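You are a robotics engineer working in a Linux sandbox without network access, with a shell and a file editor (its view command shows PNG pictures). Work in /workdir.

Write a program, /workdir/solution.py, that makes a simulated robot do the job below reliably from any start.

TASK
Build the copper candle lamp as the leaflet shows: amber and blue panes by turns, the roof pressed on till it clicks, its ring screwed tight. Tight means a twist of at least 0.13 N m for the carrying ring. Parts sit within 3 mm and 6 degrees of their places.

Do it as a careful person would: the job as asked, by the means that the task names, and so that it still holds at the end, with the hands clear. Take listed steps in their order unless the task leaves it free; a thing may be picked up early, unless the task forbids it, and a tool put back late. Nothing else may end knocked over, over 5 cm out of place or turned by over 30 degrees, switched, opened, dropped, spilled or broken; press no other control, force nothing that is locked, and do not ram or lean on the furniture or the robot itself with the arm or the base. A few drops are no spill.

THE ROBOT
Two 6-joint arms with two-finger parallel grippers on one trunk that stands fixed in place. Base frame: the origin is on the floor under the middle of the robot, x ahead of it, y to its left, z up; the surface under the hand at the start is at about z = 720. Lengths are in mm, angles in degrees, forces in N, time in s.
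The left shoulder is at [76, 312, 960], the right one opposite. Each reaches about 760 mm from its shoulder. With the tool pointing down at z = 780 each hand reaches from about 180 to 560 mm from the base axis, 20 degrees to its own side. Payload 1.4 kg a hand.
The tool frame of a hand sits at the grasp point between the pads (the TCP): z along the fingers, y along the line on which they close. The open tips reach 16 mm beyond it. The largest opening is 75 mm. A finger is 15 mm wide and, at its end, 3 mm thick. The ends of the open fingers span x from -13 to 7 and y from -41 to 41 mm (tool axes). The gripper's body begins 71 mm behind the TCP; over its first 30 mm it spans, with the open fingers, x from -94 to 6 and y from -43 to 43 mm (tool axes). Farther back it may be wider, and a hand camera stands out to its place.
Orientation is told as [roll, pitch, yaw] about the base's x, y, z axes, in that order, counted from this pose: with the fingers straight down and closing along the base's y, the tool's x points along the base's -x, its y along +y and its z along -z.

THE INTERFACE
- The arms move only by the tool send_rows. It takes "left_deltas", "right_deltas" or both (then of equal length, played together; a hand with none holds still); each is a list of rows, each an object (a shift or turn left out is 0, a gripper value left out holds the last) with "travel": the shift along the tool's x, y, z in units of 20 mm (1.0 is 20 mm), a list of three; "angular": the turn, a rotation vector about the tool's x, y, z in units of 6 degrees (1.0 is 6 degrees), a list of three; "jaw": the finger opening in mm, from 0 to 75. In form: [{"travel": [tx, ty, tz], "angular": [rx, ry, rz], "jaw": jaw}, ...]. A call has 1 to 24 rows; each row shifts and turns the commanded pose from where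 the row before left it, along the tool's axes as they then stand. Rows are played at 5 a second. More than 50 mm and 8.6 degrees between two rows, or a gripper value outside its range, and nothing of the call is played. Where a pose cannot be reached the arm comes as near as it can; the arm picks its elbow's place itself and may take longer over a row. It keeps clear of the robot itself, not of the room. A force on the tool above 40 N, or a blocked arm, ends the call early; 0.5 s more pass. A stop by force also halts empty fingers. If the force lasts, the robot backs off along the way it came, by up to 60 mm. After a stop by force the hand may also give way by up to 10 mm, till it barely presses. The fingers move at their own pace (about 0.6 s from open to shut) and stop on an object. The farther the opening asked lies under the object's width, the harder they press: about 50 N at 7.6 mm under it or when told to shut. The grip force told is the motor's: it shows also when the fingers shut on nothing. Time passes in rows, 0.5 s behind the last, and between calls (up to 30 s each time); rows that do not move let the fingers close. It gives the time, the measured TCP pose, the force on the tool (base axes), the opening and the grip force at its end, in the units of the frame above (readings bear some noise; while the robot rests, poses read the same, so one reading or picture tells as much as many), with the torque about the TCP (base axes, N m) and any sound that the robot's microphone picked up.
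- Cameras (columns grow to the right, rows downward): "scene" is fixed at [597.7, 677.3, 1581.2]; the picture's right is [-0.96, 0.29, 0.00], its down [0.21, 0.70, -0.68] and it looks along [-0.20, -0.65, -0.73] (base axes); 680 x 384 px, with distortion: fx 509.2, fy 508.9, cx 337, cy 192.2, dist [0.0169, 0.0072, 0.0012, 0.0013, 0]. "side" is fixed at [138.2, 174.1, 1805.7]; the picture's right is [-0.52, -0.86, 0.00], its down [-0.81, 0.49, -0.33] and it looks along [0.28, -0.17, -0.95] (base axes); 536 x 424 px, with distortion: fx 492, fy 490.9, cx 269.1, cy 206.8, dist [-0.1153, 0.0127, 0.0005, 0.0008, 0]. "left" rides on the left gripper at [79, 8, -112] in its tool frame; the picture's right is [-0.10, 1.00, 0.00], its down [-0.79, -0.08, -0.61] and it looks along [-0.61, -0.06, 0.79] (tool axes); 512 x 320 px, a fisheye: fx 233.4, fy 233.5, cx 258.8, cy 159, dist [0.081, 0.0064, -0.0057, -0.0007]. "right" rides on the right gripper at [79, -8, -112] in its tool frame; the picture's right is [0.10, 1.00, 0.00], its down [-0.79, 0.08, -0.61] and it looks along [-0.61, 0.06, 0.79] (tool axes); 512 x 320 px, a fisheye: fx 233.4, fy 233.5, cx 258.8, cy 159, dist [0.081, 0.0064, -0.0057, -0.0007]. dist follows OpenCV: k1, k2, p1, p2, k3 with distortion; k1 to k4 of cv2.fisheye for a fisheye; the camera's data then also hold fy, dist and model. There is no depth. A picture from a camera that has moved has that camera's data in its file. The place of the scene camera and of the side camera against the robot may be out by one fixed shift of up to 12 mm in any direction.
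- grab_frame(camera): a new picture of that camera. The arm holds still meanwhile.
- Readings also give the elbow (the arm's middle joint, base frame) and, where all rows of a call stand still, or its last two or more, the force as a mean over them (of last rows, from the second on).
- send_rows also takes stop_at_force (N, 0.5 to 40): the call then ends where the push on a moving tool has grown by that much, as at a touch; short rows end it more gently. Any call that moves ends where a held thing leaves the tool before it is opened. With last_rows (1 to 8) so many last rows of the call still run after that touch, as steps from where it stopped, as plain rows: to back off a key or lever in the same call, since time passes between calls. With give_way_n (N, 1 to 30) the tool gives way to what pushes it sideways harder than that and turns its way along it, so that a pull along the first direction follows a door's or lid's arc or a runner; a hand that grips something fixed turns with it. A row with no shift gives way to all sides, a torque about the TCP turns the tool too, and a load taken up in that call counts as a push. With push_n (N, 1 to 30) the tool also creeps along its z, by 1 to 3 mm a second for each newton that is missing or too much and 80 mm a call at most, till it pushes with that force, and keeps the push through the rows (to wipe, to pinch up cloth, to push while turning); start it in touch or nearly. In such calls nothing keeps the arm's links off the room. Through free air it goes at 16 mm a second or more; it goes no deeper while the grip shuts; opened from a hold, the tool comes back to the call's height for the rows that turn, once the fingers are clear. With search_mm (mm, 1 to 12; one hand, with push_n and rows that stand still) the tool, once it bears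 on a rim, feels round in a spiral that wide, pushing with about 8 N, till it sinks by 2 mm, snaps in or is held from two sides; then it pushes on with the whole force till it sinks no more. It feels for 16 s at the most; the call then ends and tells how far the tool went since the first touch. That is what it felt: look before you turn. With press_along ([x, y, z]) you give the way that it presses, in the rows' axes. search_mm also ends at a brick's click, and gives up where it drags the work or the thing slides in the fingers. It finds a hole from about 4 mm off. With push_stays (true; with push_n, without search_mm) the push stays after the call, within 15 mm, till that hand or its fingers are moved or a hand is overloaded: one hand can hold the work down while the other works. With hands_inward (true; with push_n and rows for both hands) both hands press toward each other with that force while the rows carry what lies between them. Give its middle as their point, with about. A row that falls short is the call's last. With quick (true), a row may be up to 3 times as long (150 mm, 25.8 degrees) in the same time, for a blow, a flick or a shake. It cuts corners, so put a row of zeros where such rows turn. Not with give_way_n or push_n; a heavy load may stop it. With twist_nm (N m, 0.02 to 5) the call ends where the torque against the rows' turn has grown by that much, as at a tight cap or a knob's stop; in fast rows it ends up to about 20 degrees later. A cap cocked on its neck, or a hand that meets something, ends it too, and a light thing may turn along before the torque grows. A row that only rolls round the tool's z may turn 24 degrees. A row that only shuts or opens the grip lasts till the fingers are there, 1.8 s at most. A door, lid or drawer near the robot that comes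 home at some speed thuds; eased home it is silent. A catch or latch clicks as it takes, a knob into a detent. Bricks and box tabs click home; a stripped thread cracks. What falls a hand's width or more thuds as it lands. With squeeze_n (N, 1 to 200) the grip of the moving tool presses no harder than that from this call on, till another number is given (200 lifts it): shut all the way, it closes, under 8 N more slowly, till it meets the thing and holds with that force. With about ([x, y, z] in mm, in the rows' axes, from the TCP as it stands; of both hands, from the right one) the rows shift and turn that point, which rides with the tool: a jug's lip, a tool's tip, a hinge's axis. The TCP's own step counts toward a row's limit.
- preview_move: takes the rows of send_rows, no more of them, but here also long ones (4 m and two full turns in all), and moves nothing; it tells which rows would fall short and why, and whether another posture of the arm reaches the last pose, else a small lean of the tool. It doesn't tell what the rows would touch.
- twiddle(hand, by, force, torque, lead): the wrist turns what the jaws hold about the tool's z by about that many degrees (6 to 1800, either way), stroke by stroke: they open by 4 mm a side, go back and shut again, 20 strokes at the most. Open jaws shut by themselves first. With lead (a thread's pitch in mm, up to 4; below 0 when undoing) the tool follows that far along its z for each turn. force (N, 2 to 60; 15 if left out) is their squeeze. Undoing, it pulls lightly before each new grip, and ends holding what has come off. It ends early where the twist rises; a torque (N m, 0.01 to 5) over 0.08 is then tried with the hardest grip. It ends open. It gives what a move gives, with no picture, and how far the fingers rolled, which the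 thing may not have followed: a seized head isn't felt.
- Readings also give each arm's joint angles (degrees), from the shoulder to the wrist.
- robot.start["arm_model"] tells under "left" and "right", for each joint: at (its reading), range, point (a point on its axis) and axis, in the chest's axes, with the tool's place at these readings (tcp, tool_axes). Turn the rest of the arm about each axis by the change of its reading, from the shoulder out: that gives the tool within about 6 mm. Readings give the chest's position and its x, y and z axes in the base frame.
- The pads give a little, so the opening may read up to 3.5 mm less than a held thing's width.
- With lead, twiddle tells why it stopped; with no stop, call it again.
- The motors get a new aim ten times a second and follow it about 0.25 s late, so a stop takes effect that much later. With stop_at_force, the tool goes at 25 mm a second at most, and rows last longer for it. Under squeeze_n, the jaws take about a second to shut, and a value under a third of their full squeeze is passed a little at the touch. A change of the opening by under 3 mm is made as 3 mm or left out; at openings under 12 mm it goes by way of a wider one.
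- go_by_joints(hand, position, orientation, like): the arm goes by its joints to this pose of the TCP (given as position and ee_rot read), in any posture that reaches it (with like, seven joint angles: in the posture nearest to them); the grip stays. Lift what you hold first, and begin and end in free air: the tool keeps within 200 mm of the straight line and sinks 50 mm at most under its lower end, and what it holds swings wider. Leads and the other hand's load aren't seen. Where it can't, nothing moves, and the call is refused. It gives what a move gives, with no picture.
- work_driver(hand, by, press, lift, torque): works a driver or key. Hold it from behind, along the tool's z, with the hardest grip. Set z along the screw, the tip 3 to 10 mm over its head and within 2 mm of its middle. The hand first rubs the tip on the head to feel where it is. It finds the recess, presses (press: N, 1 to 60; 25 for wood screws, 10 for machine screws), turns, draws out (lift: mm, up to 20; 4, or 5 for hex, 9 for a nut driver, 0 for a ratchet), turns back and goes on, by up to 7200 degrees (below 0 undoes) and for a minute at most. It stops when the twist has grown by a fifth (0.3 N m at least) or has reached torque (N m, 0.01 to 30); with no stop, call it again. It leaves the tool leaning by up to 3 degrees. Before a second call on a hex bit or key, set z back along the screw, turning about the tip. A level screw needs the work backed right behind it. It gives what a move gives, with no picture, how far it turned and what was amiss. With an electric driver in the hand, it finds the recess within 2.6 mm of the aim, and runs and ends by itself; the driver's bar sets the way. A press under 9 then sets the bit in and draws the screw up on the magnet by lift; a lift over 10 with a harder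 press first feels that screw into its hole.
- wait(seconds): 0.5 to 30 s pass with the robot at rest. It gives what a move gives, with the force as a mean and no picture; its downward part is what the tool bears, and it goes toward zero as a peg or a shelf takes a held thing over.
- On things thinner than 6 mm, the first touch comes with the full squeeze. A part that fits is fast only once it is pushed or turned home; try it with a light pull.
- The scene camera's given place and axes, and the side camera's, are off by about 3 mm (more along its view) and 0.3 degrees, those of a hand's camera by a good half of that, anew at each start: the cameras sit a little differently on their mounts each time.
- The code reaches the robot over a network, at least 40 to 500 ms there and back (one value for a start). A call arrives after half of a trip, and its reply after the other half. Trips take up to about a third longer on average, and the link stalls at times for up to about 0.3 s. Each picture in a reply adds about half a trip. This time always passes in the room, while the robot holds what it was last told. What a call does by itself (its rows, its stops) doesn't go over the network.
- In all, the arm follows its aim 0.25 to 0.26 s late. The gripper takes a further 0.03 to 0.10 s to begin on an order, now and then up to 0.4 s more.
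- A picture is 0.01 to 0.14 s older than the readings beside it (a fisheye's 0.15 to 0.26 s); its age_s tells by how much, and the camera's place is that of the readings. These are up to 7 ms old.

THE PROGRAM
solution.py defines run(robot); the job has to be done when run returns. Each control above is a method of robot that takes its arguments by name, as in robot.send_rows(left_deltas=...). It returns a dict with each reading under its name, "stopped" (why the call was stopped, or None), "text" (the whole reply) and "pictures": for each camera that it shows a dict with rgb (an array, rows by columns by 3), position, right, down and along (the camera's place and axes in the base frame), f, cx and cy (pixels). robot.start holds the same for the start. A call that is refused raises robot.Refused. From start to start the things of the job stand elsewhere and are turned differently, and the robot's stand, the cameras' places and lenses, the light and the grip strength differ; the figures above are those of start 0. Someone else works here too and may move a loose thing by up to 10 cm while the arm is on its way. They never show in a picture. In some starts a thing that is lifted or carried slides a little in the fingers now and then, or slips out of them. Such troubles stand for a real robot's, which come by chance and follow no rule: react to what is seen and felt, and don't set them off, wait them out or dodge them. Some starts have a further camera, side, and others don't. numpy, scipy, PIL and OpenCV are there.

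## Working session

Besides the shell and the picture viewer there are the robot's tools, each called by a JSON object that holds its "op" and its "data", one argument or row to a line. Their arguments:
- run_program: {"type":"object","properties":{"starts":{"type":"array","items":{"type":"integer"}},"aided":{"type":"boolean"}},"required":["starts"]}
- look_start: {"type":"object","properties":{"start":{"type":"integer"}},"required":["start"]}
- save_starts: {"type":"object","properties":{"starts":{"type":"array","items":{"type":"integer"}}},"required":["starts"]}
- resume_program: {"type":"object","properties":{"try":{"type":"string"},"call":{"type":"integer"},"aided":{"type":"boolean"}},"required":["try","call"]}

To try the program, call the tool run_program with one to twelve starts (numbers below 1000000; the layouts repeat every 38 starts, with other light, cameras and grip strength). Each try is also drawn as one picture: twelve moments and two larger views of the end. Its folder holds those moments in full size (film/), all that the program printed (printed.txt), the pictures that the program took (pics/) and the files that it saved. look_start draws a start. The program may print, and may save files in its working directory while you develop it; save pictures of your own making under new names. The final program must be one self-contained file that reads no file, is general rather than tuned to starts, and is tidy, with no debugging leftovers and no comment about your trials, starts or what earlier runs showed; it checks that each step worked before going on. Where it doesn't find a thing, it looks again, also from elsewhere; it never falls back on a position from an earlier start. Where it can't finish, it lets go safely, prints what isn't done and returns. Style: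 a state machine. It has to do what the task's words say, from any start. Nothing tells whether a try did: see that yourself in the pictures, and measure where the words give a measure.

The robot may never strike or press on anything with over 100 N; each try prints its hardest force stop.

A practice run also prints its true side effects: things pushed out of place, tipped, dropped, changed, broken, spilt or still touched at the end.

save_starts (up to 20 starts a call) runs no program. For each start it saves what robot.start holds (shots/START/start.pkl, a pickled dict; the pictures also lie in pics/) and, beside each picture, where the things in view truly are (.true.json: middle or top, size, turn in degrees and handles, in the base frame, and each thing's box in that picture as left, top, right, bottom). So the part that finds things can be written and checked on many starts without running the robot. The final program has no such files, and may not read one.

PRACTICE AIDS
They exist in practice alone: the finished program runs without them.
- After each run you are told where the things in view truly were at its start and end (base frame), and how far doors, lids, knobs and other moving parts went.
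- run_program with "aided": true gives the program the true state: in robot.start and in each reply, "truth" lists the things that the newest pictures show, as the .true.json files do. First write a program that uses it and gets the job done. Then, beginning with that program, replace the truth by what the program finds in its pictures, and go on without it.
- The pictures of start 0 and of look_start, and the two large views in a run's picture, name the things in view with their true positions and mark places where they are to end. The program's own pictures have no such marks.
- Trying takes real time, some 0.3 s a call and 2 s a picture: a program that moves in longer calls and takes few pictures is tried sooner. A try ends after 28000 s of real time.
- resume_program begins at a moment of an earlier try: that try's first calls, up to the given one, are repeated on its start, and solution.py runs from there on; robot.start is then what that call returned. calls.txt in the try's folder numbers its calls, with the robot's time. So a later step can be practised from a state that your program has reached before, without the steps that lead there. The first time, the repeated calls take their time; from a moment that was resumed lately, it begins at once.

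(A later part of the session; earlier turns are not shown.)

```bash
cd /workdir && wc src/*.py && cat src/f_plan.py
```

```text
   246   1110   9149 src/a_geometry.py
   209   1264   9755 src/b_shapes.py
   237   1499  12494 src/c_vision.py
   382   2283  19032 src/d_motion.py
   336   2292  19497 src/e_scout.py
   347   2408  19600 src/f_plan.py
   367   1926  17777 src/g_work.py
   155    572   6354 src/h_job.py
  2279  13354 113658 total
# ---------------------------------------------------------------- planning

STANDOFF = shift(z=-55)
ALL_ROUND = range(0, 360, 15)
SLOTS = [turn(z=30 + 60 * k) @ shift(SLOT_APOTHEM, 0, PANE_SEAT) for k in range(6)]
MEETINGS = np.random.default_rng(0).uniform((300, -200, 830, 0, 0, -120), (480, 200, 1000, 110, 75, 120), (1500, 6))
FIRST_STROKE = 90
HANDY = 0.2
SHORTEST_SLIDE = 15
FINGER_ROOM = 12


class Handling:
    """How a part is held and where it goes.

    grips are tool poses in the part's frame, seats its poses in the lamp's frame.
    lift takes it clear of where it stood; hover is the height over its seat at which it clears the posts,
    and entry the height at which it begins to go in.
    dip is how far the fingers feel their way past a pane's face before they shut.
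    """

    def __init__(self, grips, width, squeeze, seats=(), lift=30, hover=30, entry=0.0, dip=0.0):
        self.grips, self.width, self.squeeze, self.seats = grips, width, squeeze, seats
        self.lift, self.hover, self.entry, self.dip = lift, hover, entry, dip
        self.gape = min(width + 20, 66)


def grips_at(point, yaws, leans):
    """Tool poses, in a part's own frame, that bring the pads to either side of a point."""
    return [tool_pose(point, yaw, lean) @ shift(*-PAD) for yaw in yaws for lean in leans]


def grips_across(height, beside, asides, leans, yaws=(90, -90)):
    """Grips from the side on a part's axis, for when it lies on the table."""
    return [shift(z=height) @ turn(z=aside) @ turn(x=-90) @ grip
            for aside in asides for grip in grips_at((0, 0, beside), yaws, leans)]


def grips_by_ends(length, short):
    """Grips on the two ends of a lying part, with the pads short of its axis."""
    return [grip @ shift(z=-short) for grip in grips_across(length / 2, 0, (0,), range(-48, 49, 12), (0, 180))]


def grips_over_face(heights, leans):
    """Grips that bring the fingertips to a pane's two edges, just clear of either face."""
    return [shift(z=height) @ turn(z=face) @ turn(y=90) @ tool_pose((0, 0, 7 + abs(lean) / 8), yaw, lean) @ shift(*-TIP)
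            for height, face, yaw, lean in itertools.product(heights, (0, 180), (0, 180), leans)]


def seats_at(height, step):
    return [shift(z=height) @ turn(z=yaw) for yaw in range(0, 360, step)]


POST_GRIPS = [turn(z=60 * k) @ grip for k in range(6) for grip in grips_at((POST_RADIUS, 0, 106), (0, 180), (0, 12, 24, 36))]
HANDLING = {
    FRAME: Handling(POST_GRIPS, 18, 60, lift=5),
    HOLDER: Handling(grips_at((0, 0, 41), ALL_ROUND, (-36, -20, 0, 18, 24, 30, 36, 46)), 30, 35, seats_at(HOLDER_SEAT, 5),
                     hover=122, entry=FLOOR_HEIGHT - HOLDER_SEAT),
    CANDLE: Handling(grips_at((0, 0, 38), ALL_ROUND, (-36, -20, 0, 10, 18, 26, 34, 46)), 22, 30, seats_at(CANDLE_SEAT, 5),
                     hover=94, entry=HOLDER_SEAT + HOLDER_HEIGHT - CANDLE_SEAT),
    ROOF: Handling(grips_at((0, 0, 74), range(0, 360, 10), (0, 15, 25, 35, 45)), 28, 60, seats_at(ROOF_SEAT, 60),
                   entry=POST_TOP - ROOF_SEAT),
    ROOFED_FRAME: Handling(grips_at((0, 0, ROOF_SEAT + 75), range(0, 360, 10), (10, 17, 24)), 28, 60, lift=40),
    RING: Handling(grips_at((0, 0, EYE_CENTRE + 4), (0, 180), (10, 20, 30, 40)), 2 * EYE_WIRE, 40, seats_at(RING_SEAT, 10),
                   lift=42, entry=ROOF_SEAT + STUD_TOP - RING_SEAT),
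    **{shape: Handling(grips_at((0, 0, PANE_HEIGHT - 8), (0, 180), (0, 8, 16, 24, 32)), PANE_WIDTH, 18,
                       lift=100, hover=114, entry=POST_TOP - PANE_SEAT) for shape in PANE.values()},
}
LYING = {
    HOLDER: Handling(grips_across(3, 0, (-16, 0, 16), range(-36, 37, 12)), 38, 35),
    CANDLE: Handling(grips_across(9, 3, (-16, 0, 16), range(-36, 37, 12)), 22, 30),
    RING: Handling(grips_across(1.5, 3, (-16, 0, 16), range(-48, 61, 12)), 22, 40),
    **{shape: Handling(grips_over_face((11, 22, 35, 49, 63, 76, 87), range(-30, 61, 15)), PANE_WIDTH, 18, lift=45, dip=12)
       for shape in PANE.values()},
}
BY_ENDS = {HOLDER: Handling(grips_by_ends(HOLDER_HEIGHT, 1), HOLDER_HEIGHT, 35),
           CANDLE: Handling(grips_by_ends(CANDLE_HEIGHT, 12), CANDLE_HEIGHT, 15)}
RING_BY_RIM = Handling(grips_at((0, 0, EYE_CENTRE), (90, 270), (10, 20, 30, 40)), 2 * (EYE_RADIUS + EYE_WIRE) - 1, 40, lift=46)

Plan = collections.namedtuple("Plan", "rating name arm grip seats meeting spot", defaults=(0,) + (None,) * 6)


def best_of(plans):
    return max([Plan(), *plans], key=lambda plan: plan.rating)


def handling_of(thing, grip=STANDING):
    by_ends = abs(grip[2, 1]) > 0.9
    return (BY_ENDS if by_ends else LYING if thing.lying else HANDLING)[thing.shape]


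def way_up(thing):
    """The moves (base frame) that lift a thing; a pane that leans is first set upright, lest it jam in a slot."""
    lift = shift(z=handling_of(thing).lift)
    if thing.lying or not thing.askew:
        return [lift]
    upright = turn_about(apply(thing.pose, 8 * UP), tilt(thing.pose) * unit(np.cross(thing.pose[:3, 2], UP)))
    return [upright, lift @ upright]


def drop_height(shape, hand):
    """How high over its seat a part is let go: a pane as low as the fingertips stay above the posts."""
    return POST_TOP + 7 - apply(hand, TIP)[2] if shape in PANE.values() else 0


def comfort(arm, tools, free_space):
    """How well an arm passes through some poses, from 0 to 1; below zero if it can't."""
    joints = [arm.joints_for(tool) for tool in tools]
    margin = min(joint_margin(each) for each in joints) - 1
    if margin < 0:
        return margin
    room = np.min([free_space(each) for each in joints]) - 1
    if room < 0:
        return room
    untried = 1 - 0.8 * max(map(arm.shuns, tools))
    return untried * np.sqrt(min(margin, 25) / 25 * min(room, 12) / 12) * np.cos(np.radians(joints[0][5]) / 3)


class Planner:
    """Chooses arms, grips and places."""

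    def __init__(self, job):
        self.arms, self.room, self.things = list(job.arms.values()), job.room, job.room.things

    def rate_pick(self, arm, name):
        """A function that rates a grip on a thing where it stands."""
        thing, moves = self.things[name], way_up(self.things[name])
        gauge = functools.cache(lambda opening: arm.gauge(opening, ignore=(name,), alone=True))

        def rate(grip):
            handling, tool = handling_of(thing, grip), thing.pose @ grip
            rating = comfort(arm, [tool, tool @ STANDOFF, *(move @ tool for move in moves)], gauge(handling.gape))
            return rating if rating > 0 and gauge(handling.width - 4)(arm.joints_for(tool)).min() > 0 else 0
        return rate

    def rate_place(self, arm, name):
        """A function that rates a grip and a seat for putting a part in."""
        frame, shape = self.things["frame"].pose, SHAPES[name]
        handling = HANDLING[shape]
        free_space, known = arm.gauge(handling.width + 8, ignore=(name,), alone=True), {}

        def rate(grip, seat):
            hand = seat @ grip
            key = tuple(np.round(hand, 2).ravel())
            if key not in known:
                moves = [shift(z=z) for z in np.linspace(drop_height(shape, hand), handling.hover, 4)]
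                if shape is RING:
                    moves += [turn(z=-share * FIRST_STROKE) for share in (0.5, 1)]
                between_posts = shape in (HOLDER, CANDLE) and abs(wrap(bearing(hand[:3, 1]), 60)) > 8
                known[key] = 0 if between_posts else max(comfort(arm, [frame @ move @ hand for move in moves], free_space), 0)
            return known[key]
        return rate

    def picks(self, name, handling=None):
        """All the ways of picking a thing up."""
        grips = (handling or handling_of(self.things[name])).grips
        plans = [Plan(rating, name, arm, grip) for arm in self.arms
                 for grip, rating in zip(grips, map(self.rate_pick(arm, name), grips))]
        return [plan for plan in plans if plan.rating > 0]

    def fitting(self, name, seats):
        """The best way of taking a part to one of its seats."""
        rates = {arm: self.rate_place(arm, name) for arm in self.arms}

        def placing(arm, grip):
            return max(rates[arm](grip, seat) for seat in seats)

        if not self.things[name].lying:
            return best_of(plan._replace(rating=plan.rating * placing(plan.arm, plan.grip), seats=seats)
                           for plan in self.picks(name))
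        ends = (STANDING, PANE_FLIP) if name in RACK_SLOTS else (STANDING,)
        takes = {arm: [Plan(placing(arm, grip), name, arm, end @ grip) for grip in HANDLING[SHAPES[name]].grips for end in ends]
                 for arm in self.arms}
        plans = [plan._replace(rating=plan.rating * best_of(takes[plan.arm.other]).rating) for plan in self.picks(name)]
        for plan in sorted(plans, key=lambda plan: -plan.rating):
            meeting = self.meeting(plan, takes[plan.arm.other])
            if meeting:
                return plan._replace(seats=seats, meeting=meeting)
        return Plan()

    def meeting(self, pick, takes):
        """The giver's pose and the taker's grip for passing a part from hand to hand; None if there are none."""
        giver, taker = pick.arm, pick.arm.other
        lying = LYING[SHAPES[pick.name]]
        gapes, needed = (lying.gape, HANDLING[SHAPES[pick.name]].gape), FINGER_ROOM + lying.dip
        hand = hand_spheres(pick.grip, gapes[0])
        takes = [take for take in takes if take.rating > 0 and spheres_apart(hand, hand_spheres(take.grip, gapes[1])) > needed]
        inward, choices = -np.sign(SHOULDER[giver.side][1]), []
        for *at, yaw, lean, roll in MEETINGS if takes else ():
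            tool = tool_pose(at, inward * yaw, lean) @ turn(z=roll)
            margin = min(giver.margin(tool, tool @ STANDOFF), 25)
            for take in takes if margin > 8 else ():
                other = tool @ inverse(pick.grip) @ take.grip
                score = take.rating * min(margin, taker.margin(other, other @ STANDOFF) - 3) * (1300 - at[2])
                choices.append((score, tool, other, take.grip))
        distances = self.room.gauge()
        for score, tool, other, grip in sorted(choices, key=lambda choice: -choice[0]):
            both = giver.spheres(giver.joints_for(tool), gapes[0]), taker.spheres(taker.joints_for(other), gapes[1])
            if score > 0 and spheres_apart(*both) > 3 and all((distances(centres) - radii).min() > 35 for centres, radii in both):
                return tool, grip
        return None

    def pane(self, left):
        """The plan for the handiest pane of the colour that is due, rated by the hardest of all that are left."""
        filled = {round((bearing(self.things[name].place[:3, 3]) - 30) / 60) % 6: name for name in RACK_SLOTS if name not in left}
        orders = [list(zip(left, order)) for order in itertools.permutations(set(range(6)) - set(filled))
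                  if len({(k + ("blue" in name)) % 2 for k, name in [*zip(order, left), *filled.items()]}) == 1]
        plans = {(name, k): self.fitting(name, [SLOTS[k], SLOTS[k] @ turn(z=180)]) for name, k in set().union(*orders)}
        best = max(([plans[pair] for pair in order] for order in orders), key=lambda scheme: sorted(plan.rating for plan in scheme))
        due = best_of(plan for plan in best if SHAPES.get(plan.name) is SHAPES[left[0]])
        return due._replace(rating=min(plan.rating for plan in best))

    def part(self, left):
        """The plan for the first of the parts that are left."""
        if left[0] not in RACK_SLOTS:
            return self.fitting(left[0], HANDLING[SHAPES[left[0]]].seats)
        plan = self.pane([name for name in left if name in RACK_SLOTS])
        if self.can_slide(left) and plan.rating > 0:
            rating = min(plan.rating, self.outlook("roof"), self.outlook("ring"), 2 * HANDY)
            return plan._replace(rating=rating * 0.4 ** self.drawbacks())
        return plan

    @staticmethod
    def can_slide(left):
        """The frame is slid by a post, which the fingers can't get round once panes are in."""
        return set(RACK_SLOTS) <= set(left)

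    def outlook(self, name):
        """How well the handier arm could put a part in, wherever that part now stands."""
        handling = HANDLING[SHAPES[name]]
        return max(rate(grip, seat) for rate in (self.rate_place(arm, name) for arm in self.arms)
                   for grip in handling.grips for seat in handling.seats)

    def drawbacks(self):
        """Counts one if the lamp would stand too far off for either hand to turn its ring, and one if it would block that ring."""
        frame = self.things["frame"]
        far = max(np.linalg.norm((frame.centre - shoulder)[:2]) for shoulder in SHOULDER.values()) > 535
        frame.shape = ROOFED_FRAME
        blocked = best_of(self.picks("ring")).rating < HANDY
        frame.shape = FRAME
        return int(far) + int(blocked)

    def pressing(self):
        """The plan for pressing on the roof's knob: the wrist gives the least where the hand leans the least."""
        plan = best_of(pick._replace(rating=pick.rating * pick.grip[2, 2] ** 16) for pick in self.picks("frame"))
        if plan.arm is None:
            raise Trouble("no hand can press the roof on")
        return plan._replace(name="roof", seats=HANDLING[ROOF].seats)

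    def stroke(self, snug):
        """The arm, handling, grip and angle for the next turn of the ring; a snug one would slip in a grip on its rim."""
        ring, strokes = self.things["ring"].pose, []
        for arm, handling in itertools.product(self.arms, [HANDLING[RING]] + [RING_BY_RIM] * (not snug)):
            free_space = arm.gauge(handling.gape, ignore=("ring",), alone=True)
            for grip in handling.grips:
                rating, way = 1, gap(arm.pose, ring @ grip)[0]
                for angle in range(0, 181, 15):
                    tool = ring @ turn(z=-angle) @ grip
                    rating = min(rating, comfort(arm, [tool, shift(z=handling.lift) @ tool], free_space))
                    if rating > 0 and angle >= 30:
                        strokes.append((angle * rating / (200 + way), arm, handling, grip, angle))
        if not strokes:
            raise Trouble("no hand can turn the ring")
        return max(strokes, key=lambda stroke: stroke[0])[1:]

    # -- handier places

    def free_spots(self, shape, ignore=()):
        """Points of the table near the robot that have room for a shape, in mixed order but the cramped ones last."""
        spots = lattice(np.arange(max(self.room.front + 40, 280), 560, 20), np.arange(self.room.right + 110, 320, 20), (TABLE,))
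        spots = np.random.default_rng(0).permutation(spots)
        room = self.room.gauge(ignore=("table", *ignore))(spots + 10 * UP).min(0) - np.ptp(shape.hull, axis=0)[:2].max() / 2
        return spots[room > 15][np.argsort(-np.minimum(room[room > 15], 45), kind="stable")]

    def free_place(self, arm, likes, further=()):
        """A pose over a free spot, as high and as tilted as one of some others, to which an arm can bring its part, or None."""
        shape, grip, free_space = arm.held.shape, inverse(arm.held.place), arm.gauge(arm.reading("opening") + 10)
        places = [shift(*spot[:2]) @ turn(z=yaw) @ shift(*-apply(like, shape.centre)[:2]) @ like
                  for like in likes for spot in self.free_spots(shape) for yaw in (0, 45, -45)]
        return next((where for where in [*places, *further]
                     if comfort(arm, [where @ grip, shift(z=30) @ where @ grip], free_space) > 0.05), None)

    def moving(self, left):
        """A way of setting the next part down where it is handier.

        A toppled one may be taken by its ends, and is worth moving even if the frame has yet to be slid.
        """
        if left[0] in RACK_SLOTS:
            return Plan()
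        thing = self.things[left[0]]
        toppled = thing.lying and thing.shape in BY_ENDS
        picks = self.picks(left[0]) + (self.picks(left[0], BY_ENDS[thing.shape]) if toppled else [])
        here, middle, best = thing.pose, thing.centre, Plan()
        for spot, yaw in zip(self.free_spots(thing.shape, left[:1])[:25], itertools.cycle((0, 40, -40, 80, -80))):
            thing.pose = shift(*spot[:2]) @ turn(z=yaw) @ shift(*-middle[:2]) @ here
            rates = {arm: self.rate_pick(arm, left[0]) for arm in self.arms}
            plan = best_of(pick._replace(rating=pick.rating * rates[pick.arm](pick.grip), spot=thing.pose) for pick in picks)
            if plan.rating > best.rating:
                best = best_of([best, plan._replace(rating=plan.rating * self.part(left).rating or 0.03 * toppled)])
            if best.rating > HANDY:
                break
        thing.pose = here
        return best

    def frame_spots(self):
        """Free places that the frame can be slid to, the handiest first."""
        frame = self.things["frame"]
        here = frame.pose[:3, 3] * [1, 1, 0] + TABLE * UP
        others = {name: thing for name, thing in self.things.items() if frame not in (thing, thing.parent)}
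        distances = solids_gauge([(thing.pose, thing.shape.solids) for thing in others.values()])
        spots = lattice(np.arange(max(self.room.front + 72, 290), 560, 8), np.arange(-200, 280, 8), (TABLE,))
        room = distances(np.linspace(here, spots, 15).reshape(-1, 3) + 10 * UP).reshape(15, -1)
        free = (room[-1] > 92) & (room.min(0) > min(86, room[0, 0] - 1))
        far = {side: np.linalg.norm((spots - shoulder)[:, :2], axis=1) for side, shoulder in SHOULDER.items()}
        cost = np.maximum(far["left"] - 400, 0) + np.maximum(far["right"] - 510, 0) + 0.1 * np.linalg.norm(spots - here, axis=1)
        keep_off = 150 if frame.shape is FRAME else 200
        for name in others.keys() & {"holder", "candle", "ring"}:
            cost += np.maximum(keep_off - np.linalg.norm(spots - others[name].centre, axis=1), 0)
        yaw = bearing(frame.pose[:3, 0])
        places = [shift(*spot) @ turn(z=yaw + wrap(bearing(spot - SHOULDER["left"]) + 30 - yaw, 60))
                  for spot in spots[free][np.argsort(cost[free])][:60]]
        return [where for where in places if sum(gap(where, frame.pose)) > SHORTEST_SLIDE][:40:4]

    def sliding(self, left):
        """A way of sliding the frame to a handier place, rated by the plan for the next part from there.

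        The roofed lamp is moved, by its knob, only if it stands in the way of taking the ring.
        """
        frame, taking = self.things["frame"], best_of(self.picks(left[0])).rating
        picks = self.picks("frame") if self.can_slide(left) or (left == ["ring"] and taking < HANDY / 2) else []
        inside = [name for name, thing in self.things.items() if frame in (thing, thing.parent)]
        free_space = {arm: arm.gauge(HANDLING[frame.shape].gape, ignore=inside, alone=True) for arm in self.arms}
        here, best = frame.pose, Plan()
        for spot in self.frame_spots():
            way = [between(here, spot, share) for share in (0.3, 0.6, 1)] + [shift(z=30) @ spot]
            eases = (comfort(pick.arm, [each @ pick.grip for each in way], free_space[pick.arm]) for pick in picks)
            plan = best_of(pick._replace(rating=pick.rating * ease) for pick, ease in zip(picks, eases))
            if plan.rating > 0:
                frame.pose = spot
                rating = self.part(left).rating or 0.04 * bool(not taking and self.picks(left[0]))
                best = best_of([best, plan._replace(rating=rating, spot=spot)])
                frame.pose = here
                if best.rating > HANDY:
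                    break
        return best
```

```bash
cd /workdir && cat src/g_work.py
```

```text
# ---------------------------------------------------------------- handling the parts

TIGHT = 0.25
CLICK = "snap"
HEIGHT_BIAS = 1.5
WIGGLE = [(0, 0), (0, 2), (-1, 3), (1, 4), (-1.5, 5), (1.5, 6), (0, 6)]


def untwisted(shape, where, like):
    """For a round part, the same pose turned about its own axis to be nearest to another."""
    if shape not in (HOLDER, CANDLE):
        return where
    return where @ turn(z=bearing((inverse(where) @ like)[:3, 0]))


def outward(seat):
    return unit(seat[:3, 3] * [1, 1, 0])


class Worker:
    """Carries the plans out, by sight and feel."""

    def __init__(self, job):
        self.scout, self.planner, self.things, self.sounds = job.scout, job.planner, job.room.things, job.sounds

    @property
    def frame(self):
        return self.things["frame"]

    # -- picking up and letting go

    def check_place(self, arm, name, again=False):
        """Sights a thing that the hand is making for; tells how far that moved its record."""
        thing, before = self.things[name], self.things[name].pose
        self.scout.sight(arm.look(), name, again=again)
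        thing.pose = untwisted(thing.shape, thing.pose, before)
        return gap(before, thing.pose)[0]

    def close_in(self, arm, name, grip, tolerance):
        """Moves the hand, by sight, to a pose given in a thing's frame."""
        thing = self.things[name]
        arm.nudge(thing.pose @ grip @ inverse(arm.pose))
        for _ in range(3):
            if self.check_place(arm, name, again=True) > 12:
                raise Lost(name)
            if np.linalg.norm((inverse(arm.pose) @ thing.pose @ grip)[:3, 3] * [0.7, 1, 0.6]) < tolerance:
                return
            arm.nudge(thing.pose @ grip @ inverse(arm.pose))

    def grasp(self, arm, name, grip):
        thing = self.things[name]
        handling = handling_of(thing, grip)
        arm.other.park()
        arm.jaws(handling.gape)
        if thing.askew:
            self.scout.look_over(arm, name)
        arm.travel(thing.pose @ grip @ STANDOFF)
        self.check_place(arm, name, again=thing.askew)
        self.close_in(arm, name, grip @ shift(z=-22), 3)
        self.close_in(arm, name, grip, 1.8)
        if handling.dip:
            inward = thing.pose[:3, 0] * np.sign(grip[0, 2])
            arm.glide(shift(*handling.dip * inward) @ arm.aim, speed=20, rest=1)
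        if not arm.close_on(handling):
            raise Lost(name)

    def pick(self, arm, name, grip):
        self.grasp(arm, name, grip)
        thing = self.things.pop(name)
        arm.hold(name, thing.pose)
        for goal in [move @ arm.aim for move in way_up(thing)]:
            arm.glide(goal, rest=1)
        self.scout.sight_held(arm.look(), arm, JUST_GRIPPED)

    def hand_over(self, giver, meeting, grip):
        taker, handling = giver.other, HANDLING[giver.held.shape]
        taker.jaws(handling.gape)
        giver.travel(meeting)
        taker.travel(giver.held.pose @ grip @ STANDOFF)
        for back in (22, 0, 0):
            self.scout.sight_held(taker.look(), giver, FROM_OTHER_HAND)
            taker.nudge(giver.held.pose @ grip @ shift(z=-back) @ inverse(taker.pose))
        if not taker.close_on(handling):
            taker.jaws(handling.gape)
            taker.glide(taker.aim @ STANDOFF, rest=1)
            raise Awkward(f"the {taker.side} hand did not get hold of the {giver.held_name}")
        where = giver.held.pose
        taker.hold(giver.held_name, where if where[:3, 2] @ taker.pose[:3, 2] < 0 else where @ PANE_FLIP)
        giver.release(14)
        giver.glide(giver.aim @ STANDOFF, rest=1)
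        self.scout.sight_held(giver.look(), taker, FROM_OTHER_HAND)

    def let_go(self, arm, place, parent=None):
        """Opens the fingers, draws the hand back and records the part at a place."""
        self.things[arm.held_name] = Thing(arm.held.shape, place, parent)
        arm.release()
        arm.glide(shift(z=30) @ arm.aim, rest=1)

    def set_down(self, arm, where):
        arm.travel(shift(z=30) @ where @ inverse(arm.held.place))
        arm.nudge(shift(z=-2) @ where @ inverse(arm.held.pose))
        self.let_go(arm, where)

    def put_aside(self, arm):
        """Sets the held part down on the table, with the hand turned as it is or pointing down, or else a pane in the rack."""
        name, rack = arm.held_name, self.things["rack"]
        arm.other.park()
        rests = [settled(arm.held.shape, tool @ arm.held.place) for tool in (arm.pose, arm.parking)]
        slots = [slot @ turn(z=yaw) for slot in self.scout.free_slots(name) for yaw in (0, 180)] if name in RACK_SLOTS else []
        where = self.planner.free_place(arm, rests, [rack.pose @ slot for slot in slots])
        if where is None:
            raise Trouble(f"there is no place for the {name}")
        self.set_down(arm, where)
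        return name

    def inspect(self, arm):
        """Looks at the held part anew, with the bare table behind it; tells whether it may go on in this grip."""
        lowest = apply(arm.held.pose, arm.held.shape.hull)[:, 2].min()
        where = self.planner.free_place(arm, [shift(z=TABLE + 60 - lowest) @ arm.held.pose])
        if where is None:
            return True
        arm.travel(where @ inverse(arm.held.place))
        return self.scout.sight_held(arm.look(), arm, JUST_GRIPPED).match > 0.5 and arm.held.shape is not CANDLE

    def slide_frame(self, arm, grip, spot):
        """Slides the frame by a post, or lifts the roofed lamp by its knob; the arm trails under the load and is aimed beyond."""
        self.grasp(arm, "frame", grip)
        hand, held = (inverse(self.frame.pose) @ tool for tool in (arm.aim, arm.pose))
        lift = HANDLING[FRAME].lift if self.frame.shape is FRAME else 24
        way = [shift(z=lift) @ between(self.frame.pose, spot, share) @ hand for share in np.linspace(0, 1, 5)]
        stopped = arm.glide(*way, speed=50, spin=15, rest=1)
        short = np.clip((spot @ held - arm.pose)[:2, 3], -15, 15)
        way = [shift(*short, z) @ spot @ hand for z in (lift, lift / 2)] + [spot @ hand]
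        stopped = stopped or arm.glide(*way, speed=25, rest=1)
        self.frame.pose = arm.aim @ inverse(hand)
        arm.release(20)
        arm.glide(shift(z=30) @ arm.aim, rest=1)
        if stopped:
            raise Lost("frame")
        self.scout.sight(arm.look(), "frame")

    def back_off(self, arm):
        """Lifts a hand, and what it holds, clear of the work."""
        arm.resume()
        height = 40
        if not arm.held:
            arm.release(12)
        elif np.linalg.norm((arm.held.centre - self.frame.centre)[:2]) < 100:
            lowest = apply(arm.held.pose, arm.held.shape.hull)[:, 2].min()
            height = max(TABLE + self.frame.shape.height + 25 - lowest, 10)
        heights = [z for z in np.linspace(0, height, 9)[1:] if arm.margin(shift(z=z) @ arm.pose) > 0]
        if heights and not arm.parked:
            arm.glide(shift(z=heights[-1]) @ arm.aim, rest=1)

    # -- putting in

    def watch(self, arm, part=True, frame=True, again=True):
        """Sights the held part and the frame in one picture; the roof hides the frame from its own hand."""
        observed = arm.held.shape is ROOF
        view = (arm.other if observed else arm).look()
        if part and self.scout.sight_held(view, arm, FROM_OTHER_HAND if observed else UNMOVED).match < 0.2:
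            raise Trouble(f"the {arm.held_name} does not show as it was held")
        if frame:
            self.scout.sight(view, "frame", again=again)
        if arm.held.shape is CANDLE:
            self.scout.sight_across(view, arm)
            self.scout.sight_cup(view)

    def offset(self, arm, place):
        return (inverse(self.frame.pose) @ arm.held.pose)[:3, 3] - place[:3, 3]

    def align(self, arm, place, tolerance, **watched):
        """Brings the held part to a place in the lamp, by sight; only the first move may go down."""
        for attempt in range(6):
            goal = untwisted(arm.held.shape, self.frame.pose @ place, arm.held.pose)
            too_high = max(arm.held.pose[2, 3] - goal[2, 3], 0) if attempt else 0
            arm.nudge(shift(z=too_high) @ goal @ inverse(arm.held.pose))
            self.watch(arm, **watched)
            if np.linalg.norm(self.offset(arm, place)[:2]) < tolerance:
                return

    @staticmethod
    def post_observer(arm, target, leans):
        """Sets the other hand where its camera sees a point from the side."""
        observer, across = arm.other, arm.pose[:3, 1]

        def merit(tool):
            sight = target - apply(tool, observer.eye)
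            square = abs(unit(sight) @ across) + unit(sight)[2] - abs(unit(sight) @ tool[:3, 1]) / 3
            return square - np.linalg.norm(sight) / 300 + min(observer.margin(tool), 20) / 100

        spots = [tool for distance in (220, 260, 310, 370)
                 for tool in observer.viewpoints(target, distance, leans, (-0.5, -0.25, 0, 0.25, 0.5))]
        observer.travel(*sorted(spots, key=merit, reverse=True)[:12:2])

    def carry(self, arm, seats):
        """Takes the held part to above the best of its seats; returns that seat."""
        handling, grip = HANDLING[arm.held.shape], inverse(arm.held.place)
        rate = self.planner.rate_place(arm, arm.held_name)
        seat = max(seats, key=lambda seat: rate(grip, seat))
        if rate(grip, seat) <= 0:
            raise Awkward(f"the {arm.held_name} can't be put in as it is held")
        arm.other.park()
        arm.travel(shift(z=handling.hover) @ self.frame.pose @ seat @ grip)
        return seat

    def fit_inside(self, arm, seat):
        """Lowers the holder or the candle between the posts and presses it into its seat, if need be nearer or farther."""
        handling = HANDLING[arm.held.shape]
        self.watch(arm, part=False, again=False)
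        self.align(arm, shift(z=handling.hover) @ seat, 3, part=False)
        to_camera = unit((inverse(self.frame.pose) @ arm.pose)[:3, 0] * [1, 1, 0])
        for nearer, feel in ((-0.2, {}), (-0.7, {}), (-2, {}), (1.5, {}), (-0.5, {"search_mm": 3})):
            for height, tolerance in ((22, 2.5), (6, 1.0)):
                self.align(arm, shift(*nearer * to_camera + (handling.entry + height) * UP) @ seat, tolerance, part=False)
            arm.press(6, rows=10, **feel)
            self.watch(arm, part=False)
            if np.all(np.abs(self.offset(arm, seat)) < [8, 8, handling.entry / 3 + 1]):
                return self.let_go(arm, seat, self.frame)
            self.correct_depth(arm, handling.entry + HEIGHT_BIAS - self.offset(arm, seat)[2])
            arm.lift_off()
        raise Trouble(f"the {arm.held_name} does not go into its seat")

    @staticmethod
    def correct_depth(arm, higher):
        """Brings a held part's record near the height of what it has touched, along the line of sight, where it is least sure."""
        sight = arm.held.pose[:3, 3] - apply(arm.pose, arm.eye)
        if 1.8 < abs(higher) < 12:
            arm.held.pose = shift(*0.75 * sight * higher / sight[2]) @ arm.held.pose

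    def probe_grooves(self, arm, seat, way):
        """Moves a pane by (aside, depth) steps from the posts' tops; tells whether it has run into the grooves, not past them."""
        entry, across = HANDLING[arm.held.shape].entry, arm.held.pose[:3, 1]
        height = self.offset(arm, seat)[2] - entry
        arm.glide(*[shift(*(aside * across - (height + depth) * UP)) @ arm.aim for aside, depth in way], speed=15, rest=2)
        self.watch(arm)
        offset = self.offset(arm, seat)
        return -2.2 < offset @ outward(seat) < 3 and entry - offset[2] > 0.75 * way[-1][1] - 2

    def fit_pane(self, arm, seat):
        """Finds the grooves with the pane's lower corners, lowers it as far as the fingers allow and lets it slide home."""
        name, handling = arm.held_name, HANDLING[arm.held.shape]
        self.watch(arm, again=False)
        for beside in (0, 0, 1.2, -1.2, 0, 0):
            self.align(arm, shift(*beside * outward(seat) + (handling.entry + 5) * UP) @ seat, 1.0)
            start = arm.aim
            if all(self.probe_grooves(arm, seat, way) for way in (WIGGLE, [(0, 15)])):
                break
            arm.glide(start, shift(z=18) @ start, speed=30, rest=1)
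            self.watch(arm)
        else:
            raise Trouble(f"the {name} does not find its grooves")
        lowest = drop_height(arm.held.shape, seat @ inverse(arm.held.place))
        for height in (lowest / 2 + 47, lowest):
            arm.nudge(self.frame.pose @ shift(z=height) @ seat @ inverse(arm.held.pose))
            if self.offset(arm, seat)[2] > height + 10:
                raise Trouble(f"the {name} does not run down its grooves")
        self.let_go(arm, seat, self.frame)
        if not self.scout.shows_seated(arm.look(), self.things[name]):
            raise Lost(name)

    def fit_roof(self, arm, seat):
        """Lowers the roof until its skirt goes over the posts."""
        handling = HANDLING[ROOF]
        self.post_observer(arm, apply(self.frame.pose, seat[:3, 3]), (35, 45, 55))
        self.watch(arm, again=False)
        for _ in range(4):
            self.align(arm, shift(z=handling.entry + 14) @ seat, 2)
            self.align(arm, shift(z=handling.entry + 4) @ seat, 1.2, frame=False)
            arm.press(5, search_mm=4)
            self.watch(arm, frame=False)
            if self.offset(arm, seat)[2] < 5:
                break
            arm.lift_off()
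        else:
            raise Trouble("the roof does not go over the posts")
        self.let_go(arm, seat, self.frame)
        self.frame.shape = ROOFED_FRAME
        del self.things["roof"]

    def press_roof(self, arm, grip):
        """Presses on the knob, harder and harder, until the roof clicks; else takes the roof off again."""
        self.grasp(arm, "frame", grip)
        start = arm.aim
        for _ in range(20):
            force = np.array(arm.reading("force"))
            if CLICK in self.sounds or force[2] > 34:
                break
            arm.glide(shift(*0.5 * force[:2], -2.5) @ arm.aim, rest=2)
        arm.glide(start, speed=30, rest=1)
        if CLICK not in self.sounds:
            self.frame.shape = FRAME
            arm.hold("roof", self.frame.pose @ shift(z=ROOF_SEAT))
            raise Trouble("the roof does not click")
        arm.release(20)
        arm.glide(shift(z=40) @ arm.aim, rest=1)
        self.scout.sight(arm.look(), "frame")

    # -- the ring

    def measure_ring(self, arm):
        """Takes the held ring's place over the stud from the side, and the lamp's from the hand's own camera."""
        view = arm.other.look()
        self.scout.sight_held(view, arm, FROM_OTHER_HAND)
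        self.scout.sight(view, "frame")
        seen = inverse(self.frame.pose) @ arm.held.pose
        view = arm.look()
        self.scout.sight(view, "frame")
        place = inverse(arm.pose) @ self.frame.pose @ seen
        lean = np.degrees(np.arctan2(place[0, 2], place[2, 2]))
        arm.held.place = shift(place[0, 3], 0, place[2, 3]) @ turn(y=lean) @ turn(z=0 if place[1, 1] > 0 else 180)
        self.scout.sight_across(view, arm)

    def fit_ring(self, arm, seat):
        """Sets the ring on the stud and gives it its first turn."""
        handling = HANDLING[RING]
        self.post_observer(arm, apply(self.frame.pose, seat[:3, 3]), (15, 25, 35, 45))
        self.measure_ring(arm)
        for feel in ({}, {"search_mm": 3}, {"search_mm": 3}, {"search_mm": 4}):
            self.align(arm, shift(z=handling.entry + 10) @ seat, 2)
            self.measure_ring(arm)
            self.align(arm, shift(z=handling.entry + 3) @ seat, 1.0)
            arm.press(4, rows=8, **feel)
            place = self.scout.ring_on_stud(arm.look(), arm.held.pose)
            if place is not None and place[2, 3] < THREAD_START + 1.5:
                break
            arm.lift_off(18)
        else:
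            raise Trouble("the ring does not go on the stud")
        arm.other.park()
        self.things["ring"] = Thing(RING, place, self.frame)
        arm.held = arm.held_name = None
        self.turn_ring(arm, handling, FIRST_STROKE)

    def check_ring(self, arm, turned=0):
        if not self.scout.sight_ring(arm.look(), turned):
            raise Lost("ring")

    def grip_ring(self, arm, handling, grip):
        ring = self.things["ring"]
        arm.other.park()
        arm.jaws(handling.gape)
        arm.travel(shift(z=handling.lift) @ ring.pose @ grip)
        for _ in range(2):
            self.check_ring(arm)
            if gap(ring.pose @ grip, arm.pose)[1] > 20:
                raise Trouble("the ring is not turned as it was")
            arm.nudge(ring.pose @ grip @ inverse(arm.pose))
        if not arm.close_on(handling):
            raise Trouble("the fingers did not close on the ring")

    def turn_ring(self, arm, handling, angle):
        """Gives the ring a stroke; tells whether it is snug, as it resists, and tight, as it takes the whole lamp along."""
        ring, yaw = self.things["ring"], bearing(self.frame.pose[:3, 0])
        gone = arm.twist(ring.pose[:3, 3], angle, 5, twist_nm=0.2)
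        snug = bool(arm.job.reply["stopped"])
        if gone < angle - 10 and handling is not RING_BY_RIM:
            gone += arm.twist(ring.pose[:3, 3], min(25, angle - gone), 2.5)
        torque = arm.reading("ft_torque")[2]
        ring.place = ring.place @ turn(z=-gone)
        arm.jaws(handling.gape)
        arm.glide(shift(z=handling.lift) @ arm.aim, rest=1)
        self.check_ring(arm, min(gone, 44))
        taken_along = 8 < (yaw - bearing(self.frame.pose[:3, 0])) % 60 < 52
        return snug, handling is not RING_BY_RIM and torque > TIGHT and taken_along and ring.place[2, 3] < THREAD_START - 1
```

```bash
cd /workdir && cat src/h_job.py
```

```text
# ---------------------------------------------------------------- the job

ORDER = ("holder", "candle", *RACK_SLOTS, "roof", "ring")
MOST_SETBACKS, MOST_MOVES, MOST_STROKES = 6, 3, 40


class Job:
    """The state machine: each state is a method that returns the next one."""

    def __init__(self, robot):
        self.robot, self.reply, self.sounds = robot, robot.start, set()
        self.calibration, self.room = Calibration(robot.start), Room()
        self.things = self.room.things
        self.arms = {side: Arm(self, side) for side in SHOULDER}
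        self.scout, self.planner = Scout(self), Planner(self)
        self.worker = Worker(self)
        self.left, self.plan, self.trouble = list(ORDER), Plan(), None
        self.surveyed = self.snug = self.tight = False
        self.setbacks = self.moves = self.strokes = 0

    def run(self):
        state = self.survey
        while state:
            try:
                state = state()
            except (Trouble, self.robot.Refused) as trouble:
                print("Setback:", trouble)
                self.trouble = trouble
                self.setbacks += 1
                for arm in self.arms.values():
                    arm.mishaps += [] if arm.parked else [arm.aim]
                state = self.report if state == self.withdraw else self.recover if self.setbacks <= MOST_SETBACKS else self.withdraw

    @property
    def holding(self):
        return next((arm for arm in self.arms.values() if arm.held), None)

    def survey(self):
        self.scout.survey()
        self.surveyed = True
        return self.choose

    def choose(self):
        """Plans the next part, and first makes things handier if that is needed."""
        if not self.left:
            return self.screw
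        if self.left[0] == "roof" and self.things["frame"].shape is ROOFED_FRAME:
            return self.press_roof
        self.plan = self.planner.part(self.left)
        if self.plan.rating < HANDY and self.moves < MOST_MOVES:
            plan = self.planner.sliding(self.left)
            plan = best_of([plan, self.planner.moving(self.left)]) if plan.rating < HANDY / 2 else plan
            if plan.rating > 1.5 * self.plan.rating + 0.02:
                self.plan = plan
                return self.slide_frame if plan.name == "frame" else self.move_part
        if self.plan.rating < HANDY / 2 and self.room.widen(10):
            return self.choose
        if self.plan.arm is None:
            self.room.missing.update([name for name in self.left if self.things[name].askew] or self.left[:1])
            raise Trouble(f"no hand can put the {self.left[0]} in")
        return self.pick

    def slide_frame(self):
        self.worker.slide_frame(self.plan.arm, self.plan.grip, self.plan.spot)
        self.moves += 1
        return self.choose

    def move_part(self):
        self.worker.pick(self.plan.arm, self.plan.name, self.plan.grip)
        self.worker.set_down(self.plan.arm, self.plan.spot)
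        self.moves += 1
        return self.choose

    def pick(self):
        self.worker.pick(self.plan.arm, self.plan.name, self.plan.grip)
        return self.hand_over if self.plan.meeting else self.put_in

    def hand_over(self):
        self.worker.hand_over(self.plan.arm, *self.plan.meeting)
        return self.put_in

    def put_in(self):
        arm, worker = self.holding, self.worker
        fit = {HOLDER: worker.fit_inside, CANDLE: worker.fit_inside, ROOF: worker.fit_roof, RING: worker.fit_ring}
        self.sounds.clear()
        fit.get(arm.held.shape, worker.fit_pane)(arm, worker.carry(arm, self.plan.seats))
        return self.press_roof if self.left[0] == "roof" else self.next_part

    def press_roof(self):
        self.plan = self.planner.pressing()
        self.worker.press_roof(self.plan.arm, self.plan.grip)
        return self.next_part

    def next_part(self):
        self.left.remove(self.plan.name)
        self.note_progress()
        return self.choose

    def note_progress(self):
        self.setbacks = self.moves = 0
        for arm in self.arms.values():
            arm.mishaps.clear()

    def screw(self):
        self.strokes += 1
        if self.strokes > MOST_STROKES:
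            return self.withdraw
        arm, handling, grip, angle = self.planner.stroke(self.snug)
        self.worker.grip_ring(arm, handling, grip)
        self.snug, self.tight = self.worker.turn_ring(arm, handling, angle)
        self.note_progress()
        return self.withdraw if self.tight else self.screw

    def recover(self):
        """Gets the hands clear, finds again what has gone astray, and takes the work up where it stands."""
        self.reply = self.robot.wait(seconds=1)
        for arm in self.arms.values():
            arm.check_hold()
        for arm in self.arms.values():
            self.worker.back_off(arm)
        if not self.surveyed:
            return self.survey
        if isinstance(self.trouble, Lost):
            self.room.missing.add(self.trouble.name)
        for name in sorted(self.room.missing, key=list(SHAPES).index):
            self.scout.search(name)
            self.room.missing.remove(name)
        mounted = {name for name, thing in self.things.items() if thing.parent is self.things["frame"]}
        if self.left and self.plan.name in mounted & set(self.left):
            return self.next_part
        self.left = self.left or ([] if "ring" in mounted else ["ring"])
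        arm = self.holding
        if arm and self.plan.seats and not isinstance(self.trouble, Awkward) and self.worker.inspect(arm):
            return self.hand_over if self.plan.meeting and arm is self.plan.arm else self.put_in
        if arm:
            self.scout.search(self.worker.put_aside(arm))
        return self.choose

    def withdraw(self):
        """Lets go safely and takes the hands clear."""
        for arm in self.arms.values():
            self.worker.back_off(arm)
        if self.holding:
            self.worker.put_aside(self.holding)
        for arm in self.arms.values():
            arm.park()
        return self.report

    def report(self):
        undone = [f"the {name} is not put in" for name in self.left] + ([] if self.tight else ["the ring is not screwed tight"])
        print("Not done: " + "; ".join(undone) if undone else "The lamp is built.")


def run(robot):
    Job(robot).run()
```

```bash
cd /workdir && grep -n "CANDLE_HEIGHT\|HOLDER_HEIGHT\|WICK" src/*.py | head -20 && grep -n "def close_on" -A16 src/d_motion.py && cat proxy.py && cat fn.sh && ls runs | tail -8 && cat build.sh
```

```text
src/b_shapes.py:115:HOLDER_HEIGHT, CANDLE_HEIGHT, KNOB_TOP, STUD_TOP = 46.0, 56.0, 82.6, 91.0
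src/b_shapes.py:120:PANE_FLIP, CANDLE_FLIP = (turn_about((0, 0, height / 2), (180, 0, 0)) for height in (PANE_HEIGHT, CANDLE_HEIGHT))
src/b_shapes.py:146:    pieces = [lathed((19, 0), (19, 7), (6.5, 13)), lathed((6.5, 7), (6.5, 25)), lathed((15, 23.5), (15, HOLDER_HEIGHT))]
src/b_shapes.py:149:    return Shape(brass, pieces, [cylinder(19, 0, 12), cylinder(15, 0, HOLDER_HEIGHT)], [(STANDING, 1), (lying, 360)],
src/b_shapes.py:157:    return Shape(wax, [lathed((11, 0), (11, CANDLE_HEIGHT))], [cylinder(11, 0, 61)], [(STANDING, 1), (lying, 180)], core, halo)
src/b_shapes.py:190:CUP_RIM = Shape(brass, [disc(15, HOLDER_HEIGHT, 36)], [])
src/e_scout.py:220:                wick = apply(inverse(view.camera) @ candle.pose @ end, np.outer(CANDLE_HEIGHT + np.arange(1.5, 5), UP))
src/f_plan.py:60:                     hover=94, entry=HOLDER_SEAT + HOLDER_HEIGHT - CANDLE_SEAT),
src/f_plan.py:76:BY_ENDS = {HOLDER: Handling(grips_by_ends(HOLDER_HEIGHT, 1), HOLDER_HEIGHT, 35),
src/f_plan.py:77:           CANDLE: Handling(grips_by_ends(CANDLE_HEIGHT, 12), CANDLE_HEIGHT, 15)}
338:    def close_on(self, handling):
339-        """Shuts the fingers; tells whether they stopped at the part's width."""
340-        return -min(5, handling.width / 2) < self.jaws(0, handling.squeeze) - handling.width < 3
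341-
342-    def hold(self, name, where):
343-        """Records a part as held; the fingers have brought its axis to their middle."""
344-        place = inverse(self.pose) @ where
345-        on_axis = apply(place, apply(inverse(place), PAD) * UP)
346-        self.held = Thing(SHAPES[name], shift(y=-on_axis[1]) @ place, self)
347-        self.held_name, self.held_width = name, self.reading("opening")
348-
349-    def release(self, by=10):
350-        self.held = self.held_name = None
351-        self.jaws(min(self.reading("opening") + by, OPEN))
352-        self.resume()
353-
354-    def check_hold(self):
from dbg import *
import traceback, builtins, os, functools, time
LOG=None; P=None; TILES=[]
def log(*a):
    global LOG
    if LOG is None: LOG=open('log.txt','w')
    builtins.print('[%d]'%(P.n if P else 0),*a,file=LOG,flush=True)
L.print=log
class Proxy:
    """counts calls, keeps replies"""
    def __init__(s,robot,first=0):
        global P; P=s
        s.r=robot; s.start=robot.start; s.Refused=robot.Refused; s.n=first; s.log=[('start',{},robot.start)]; s.truth={}
        s.note(robot.start)
    def note(s,o):
        new={}
        for t in o.get('truth') or []: new.setdefault(t['name'],[]).append(t)
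        s.truth.update(new)
    def __getattr__(s,name):
        if name.startswith('__'): raise AttributeError(name)
        f=getattr(s.r,name)
        def call(**k):
            o=f(**k); s.n+=1; s.log.append((name,k,o)); s.note(o)
            if o.get('stopped'): log('  STOP',o['stopped'][:170])
            snd=[l for l in o['text'].split('\n') if 'sound' in l.lower() or 'microphone' in l.lower() or 'heard' in l.lower()]
            if snd: log('  SOUND',snd)
            return o
        return call
    def save(s): pickle.dump(s.log,open('log.pkl','wb')); pickle.dump(TILES,open('tiles.pkl','wb'))
class Pk(pickle.Pickler):
    def persistent_id(s,o):
        if isinstance(o,Shape):
            for k,v in {**SHAPES,'roofed':ROOFED_FRAME}.items():
                if v is o: return k
        if isinstance(o,Proxy): return 'robot'
class Up(pickle.Unpickler):
    def persistent_load(s,k): return P if k=='robot' else {**SHAPES,'roofed':ROOFED_FRAME}[k]
def snapshot(job,tag,extra=None):
    rep=job.reply; job.reply={k:v for k,v in rep.items() if k!='pictures'}
    try: Pk(open('snap_%s.pkl'%tag,'wb')).dump((job,P.n,extra))
    except Exception as e: log('no snapshot',e)
    job.reply=rep
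def restore(path):
    job,n,extra=Up(open(path,'rb')).load()
    if P: P.n=n; open('first.txt','w').write(str(n))
    return job,extra
NAMES={'frame':'copper frame','roof':'copper roof','holder':'candle holder','candle':'short candle','ring':'carrying ring'}
def true(name):
    t=P.truth.get(NAMES.get(name,name))
    return '%s y%s t%s'%(t[0]['centre'],t[0]['yaw'],t[0]['tilt']) if t else ''
def after(cls,name,f):
    if not hasattr(cls,name): return
    g=getattr(cls,name)
    @functools.wraps(g)
    def w(*a,**k):
        r=g(*a,**k); f(r,*a,**k); return r
    setattr(cls,name,w)
LAST=[None]
after(Sighting,'__init__',lambda r,s,*a,**k: LAST.__setitem__(0,s))
def keep(s,text):
    if s is not None and hasattr(s,'pixels'): TILES.append((P.n,text,cv2.imencode('.png',draw(s,330,text='%d %s'%(P.n,text)))[1]))
def sighted(name):
    g=getattr(Scout,name)
    def w(sc,view,what,*a,**k):
        nm=what if isinstance(what,str) else 'held '+what.held_name
        s=None
        try: s=g(sc,view,what,*a,**k); return s
        finally:
            s=s or LAST[0]; keep(s,nm)
            log('  see',nm,'%.2f/%.2f'%(s.match,s.shown),xyz(s.pose) if isinstance(what,str) else ('grip',apply(inverse(what.pose)@s.pose,s.shape.centre).round(1),'tilt %.1f'%tilt(s.pose)),true(what) if isinstance(what,str) else '')
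    setattr(Scout,name,w)
sighted('sight'); sighted('sight_held')
after(Scout,'candidates',lambda r,s,v,name,*a: log('cand',name,len(v),[(round(float(x),2),round(float(b.match),2),*map(int,b.pose[:2,3]),int(tilt(b.pose))) for x,b in r[:3]]))
after(Arm,'jaws',lambda r,a,o,*b,**k: log('  jaws',a.side,round(o),'->',r,'N',a.reading('grasp_force')))
def truerel(name):
    f=P.truth.get('copper frame'); t=P.truth.get(NAMES.get(name,name.rsplit(' ',1)[0]))
    if not f or not t: return ''
    f=f[0]; t=min(t,key=lambda t:np.linalg.norm(np.subtract(t['centre'],f['centre'])[:2])-t['centre'][2]*('pane' in name))
    return '%s z%s t%s ft%s'%(np.subtract(t['centre'],f['centre'])[:2],t['foot_top_z'][0]-720,t['tilt'],f['tilt'])
def rel(job,arm):
    T=inverse(job.things['frame'].pose)@arm.held.pose; return T
def plantext(p):
    if p.arm is None: return 'none'
    return '%s %s %.2f meet=%s spot=%s'%(p.name,p.arm.side,p.rating,p.meeting is not None,xyz(p.spot) if p.spot is not None else None)
def before(cls,name,f):
    g=getattr(cls,name)
    @functools.wraps(g)
    def w(*a,**k):
        f(*a,**k); return g(*a,**k)
    setattr(cls,name,w)
SNAPS=[True]
def entering(name):
    def f(j):
        log('STATE',name,j.left[:1],plantext(j.plan),'t=%.0f'%j.reply.get('clock',0))
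        if SNAPS[0] and P and name in ('choose','put_in','press_roof','screw','recover'): snapshot(j,'%s%d'%(name,P.n),name)
    return f
for nm in 'survey choose slide_frame move_part pick hand_over put_in press_roof screw recover withdraw report'.split(): before(Job,nm,entering(nm))
after(Worker,'turn_ring',lambda r,w,arm,h,angle: log('  stroke',arm.side,angle,'tight',r,'ring',xyz(w.things['ring'].place),'frame',xyz(w.frame.pose),'true',true('ring'),true('frame')))
after(Arm,'twist',lambda r,a,*b,**k: log('  twist',b[1:],'gone %.1f'%r,a.reading('force'),a.reading('ft_torque')))
after(Arm,'press',lambda r,a,*b,**k: log('  press',b,k,a.reading('force'),a.job.reply.get('heard'),[l for l in a.job.reply['text'].split('\n') if 'felt' in l or 'sank' in l or 'first touch' in l][:1]))
after(Worker,'watch',lambda r,j,arm,*a,**k: log('  rel',xyz(rel(j,arm)),'F',arm.reading('force'),'lag',(arm.pose-arm.aim)[:3,3].round(1),'true',truerel(arm.held_name)))
def guarded(robot,f):
    p=Proxy(robot)
    try: f(p)
    except Exception: log(traceback.format_exc(limit=-4)); builtins.print(traceback.format_exc(limit=-1))
    p.save()
r(){ awk -F'[][]' -v a=$2 -v b=$3 '$2>=a && $2<=b' /workdir/runs/$1/log.txt | grep -E "${4:-.}" | cut -c1-${5:-200}; }
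082_start206
082_start207
083_start202
084_start0
084_start15
084_start3
084_start5
084_start9
#!/bin/bash
# final.py = the plain program; lamp.py = the same, keeping each sighting's outline for the dev tools
cd /workdir; cat src/[a-z]_*.py > final.py
sed 's/^        self.shown, self.support = shown.mean(), on_edge.sum()/&; self.pixels, self.on_edge = pixels, on_edge/' final.py > lamp.py
```

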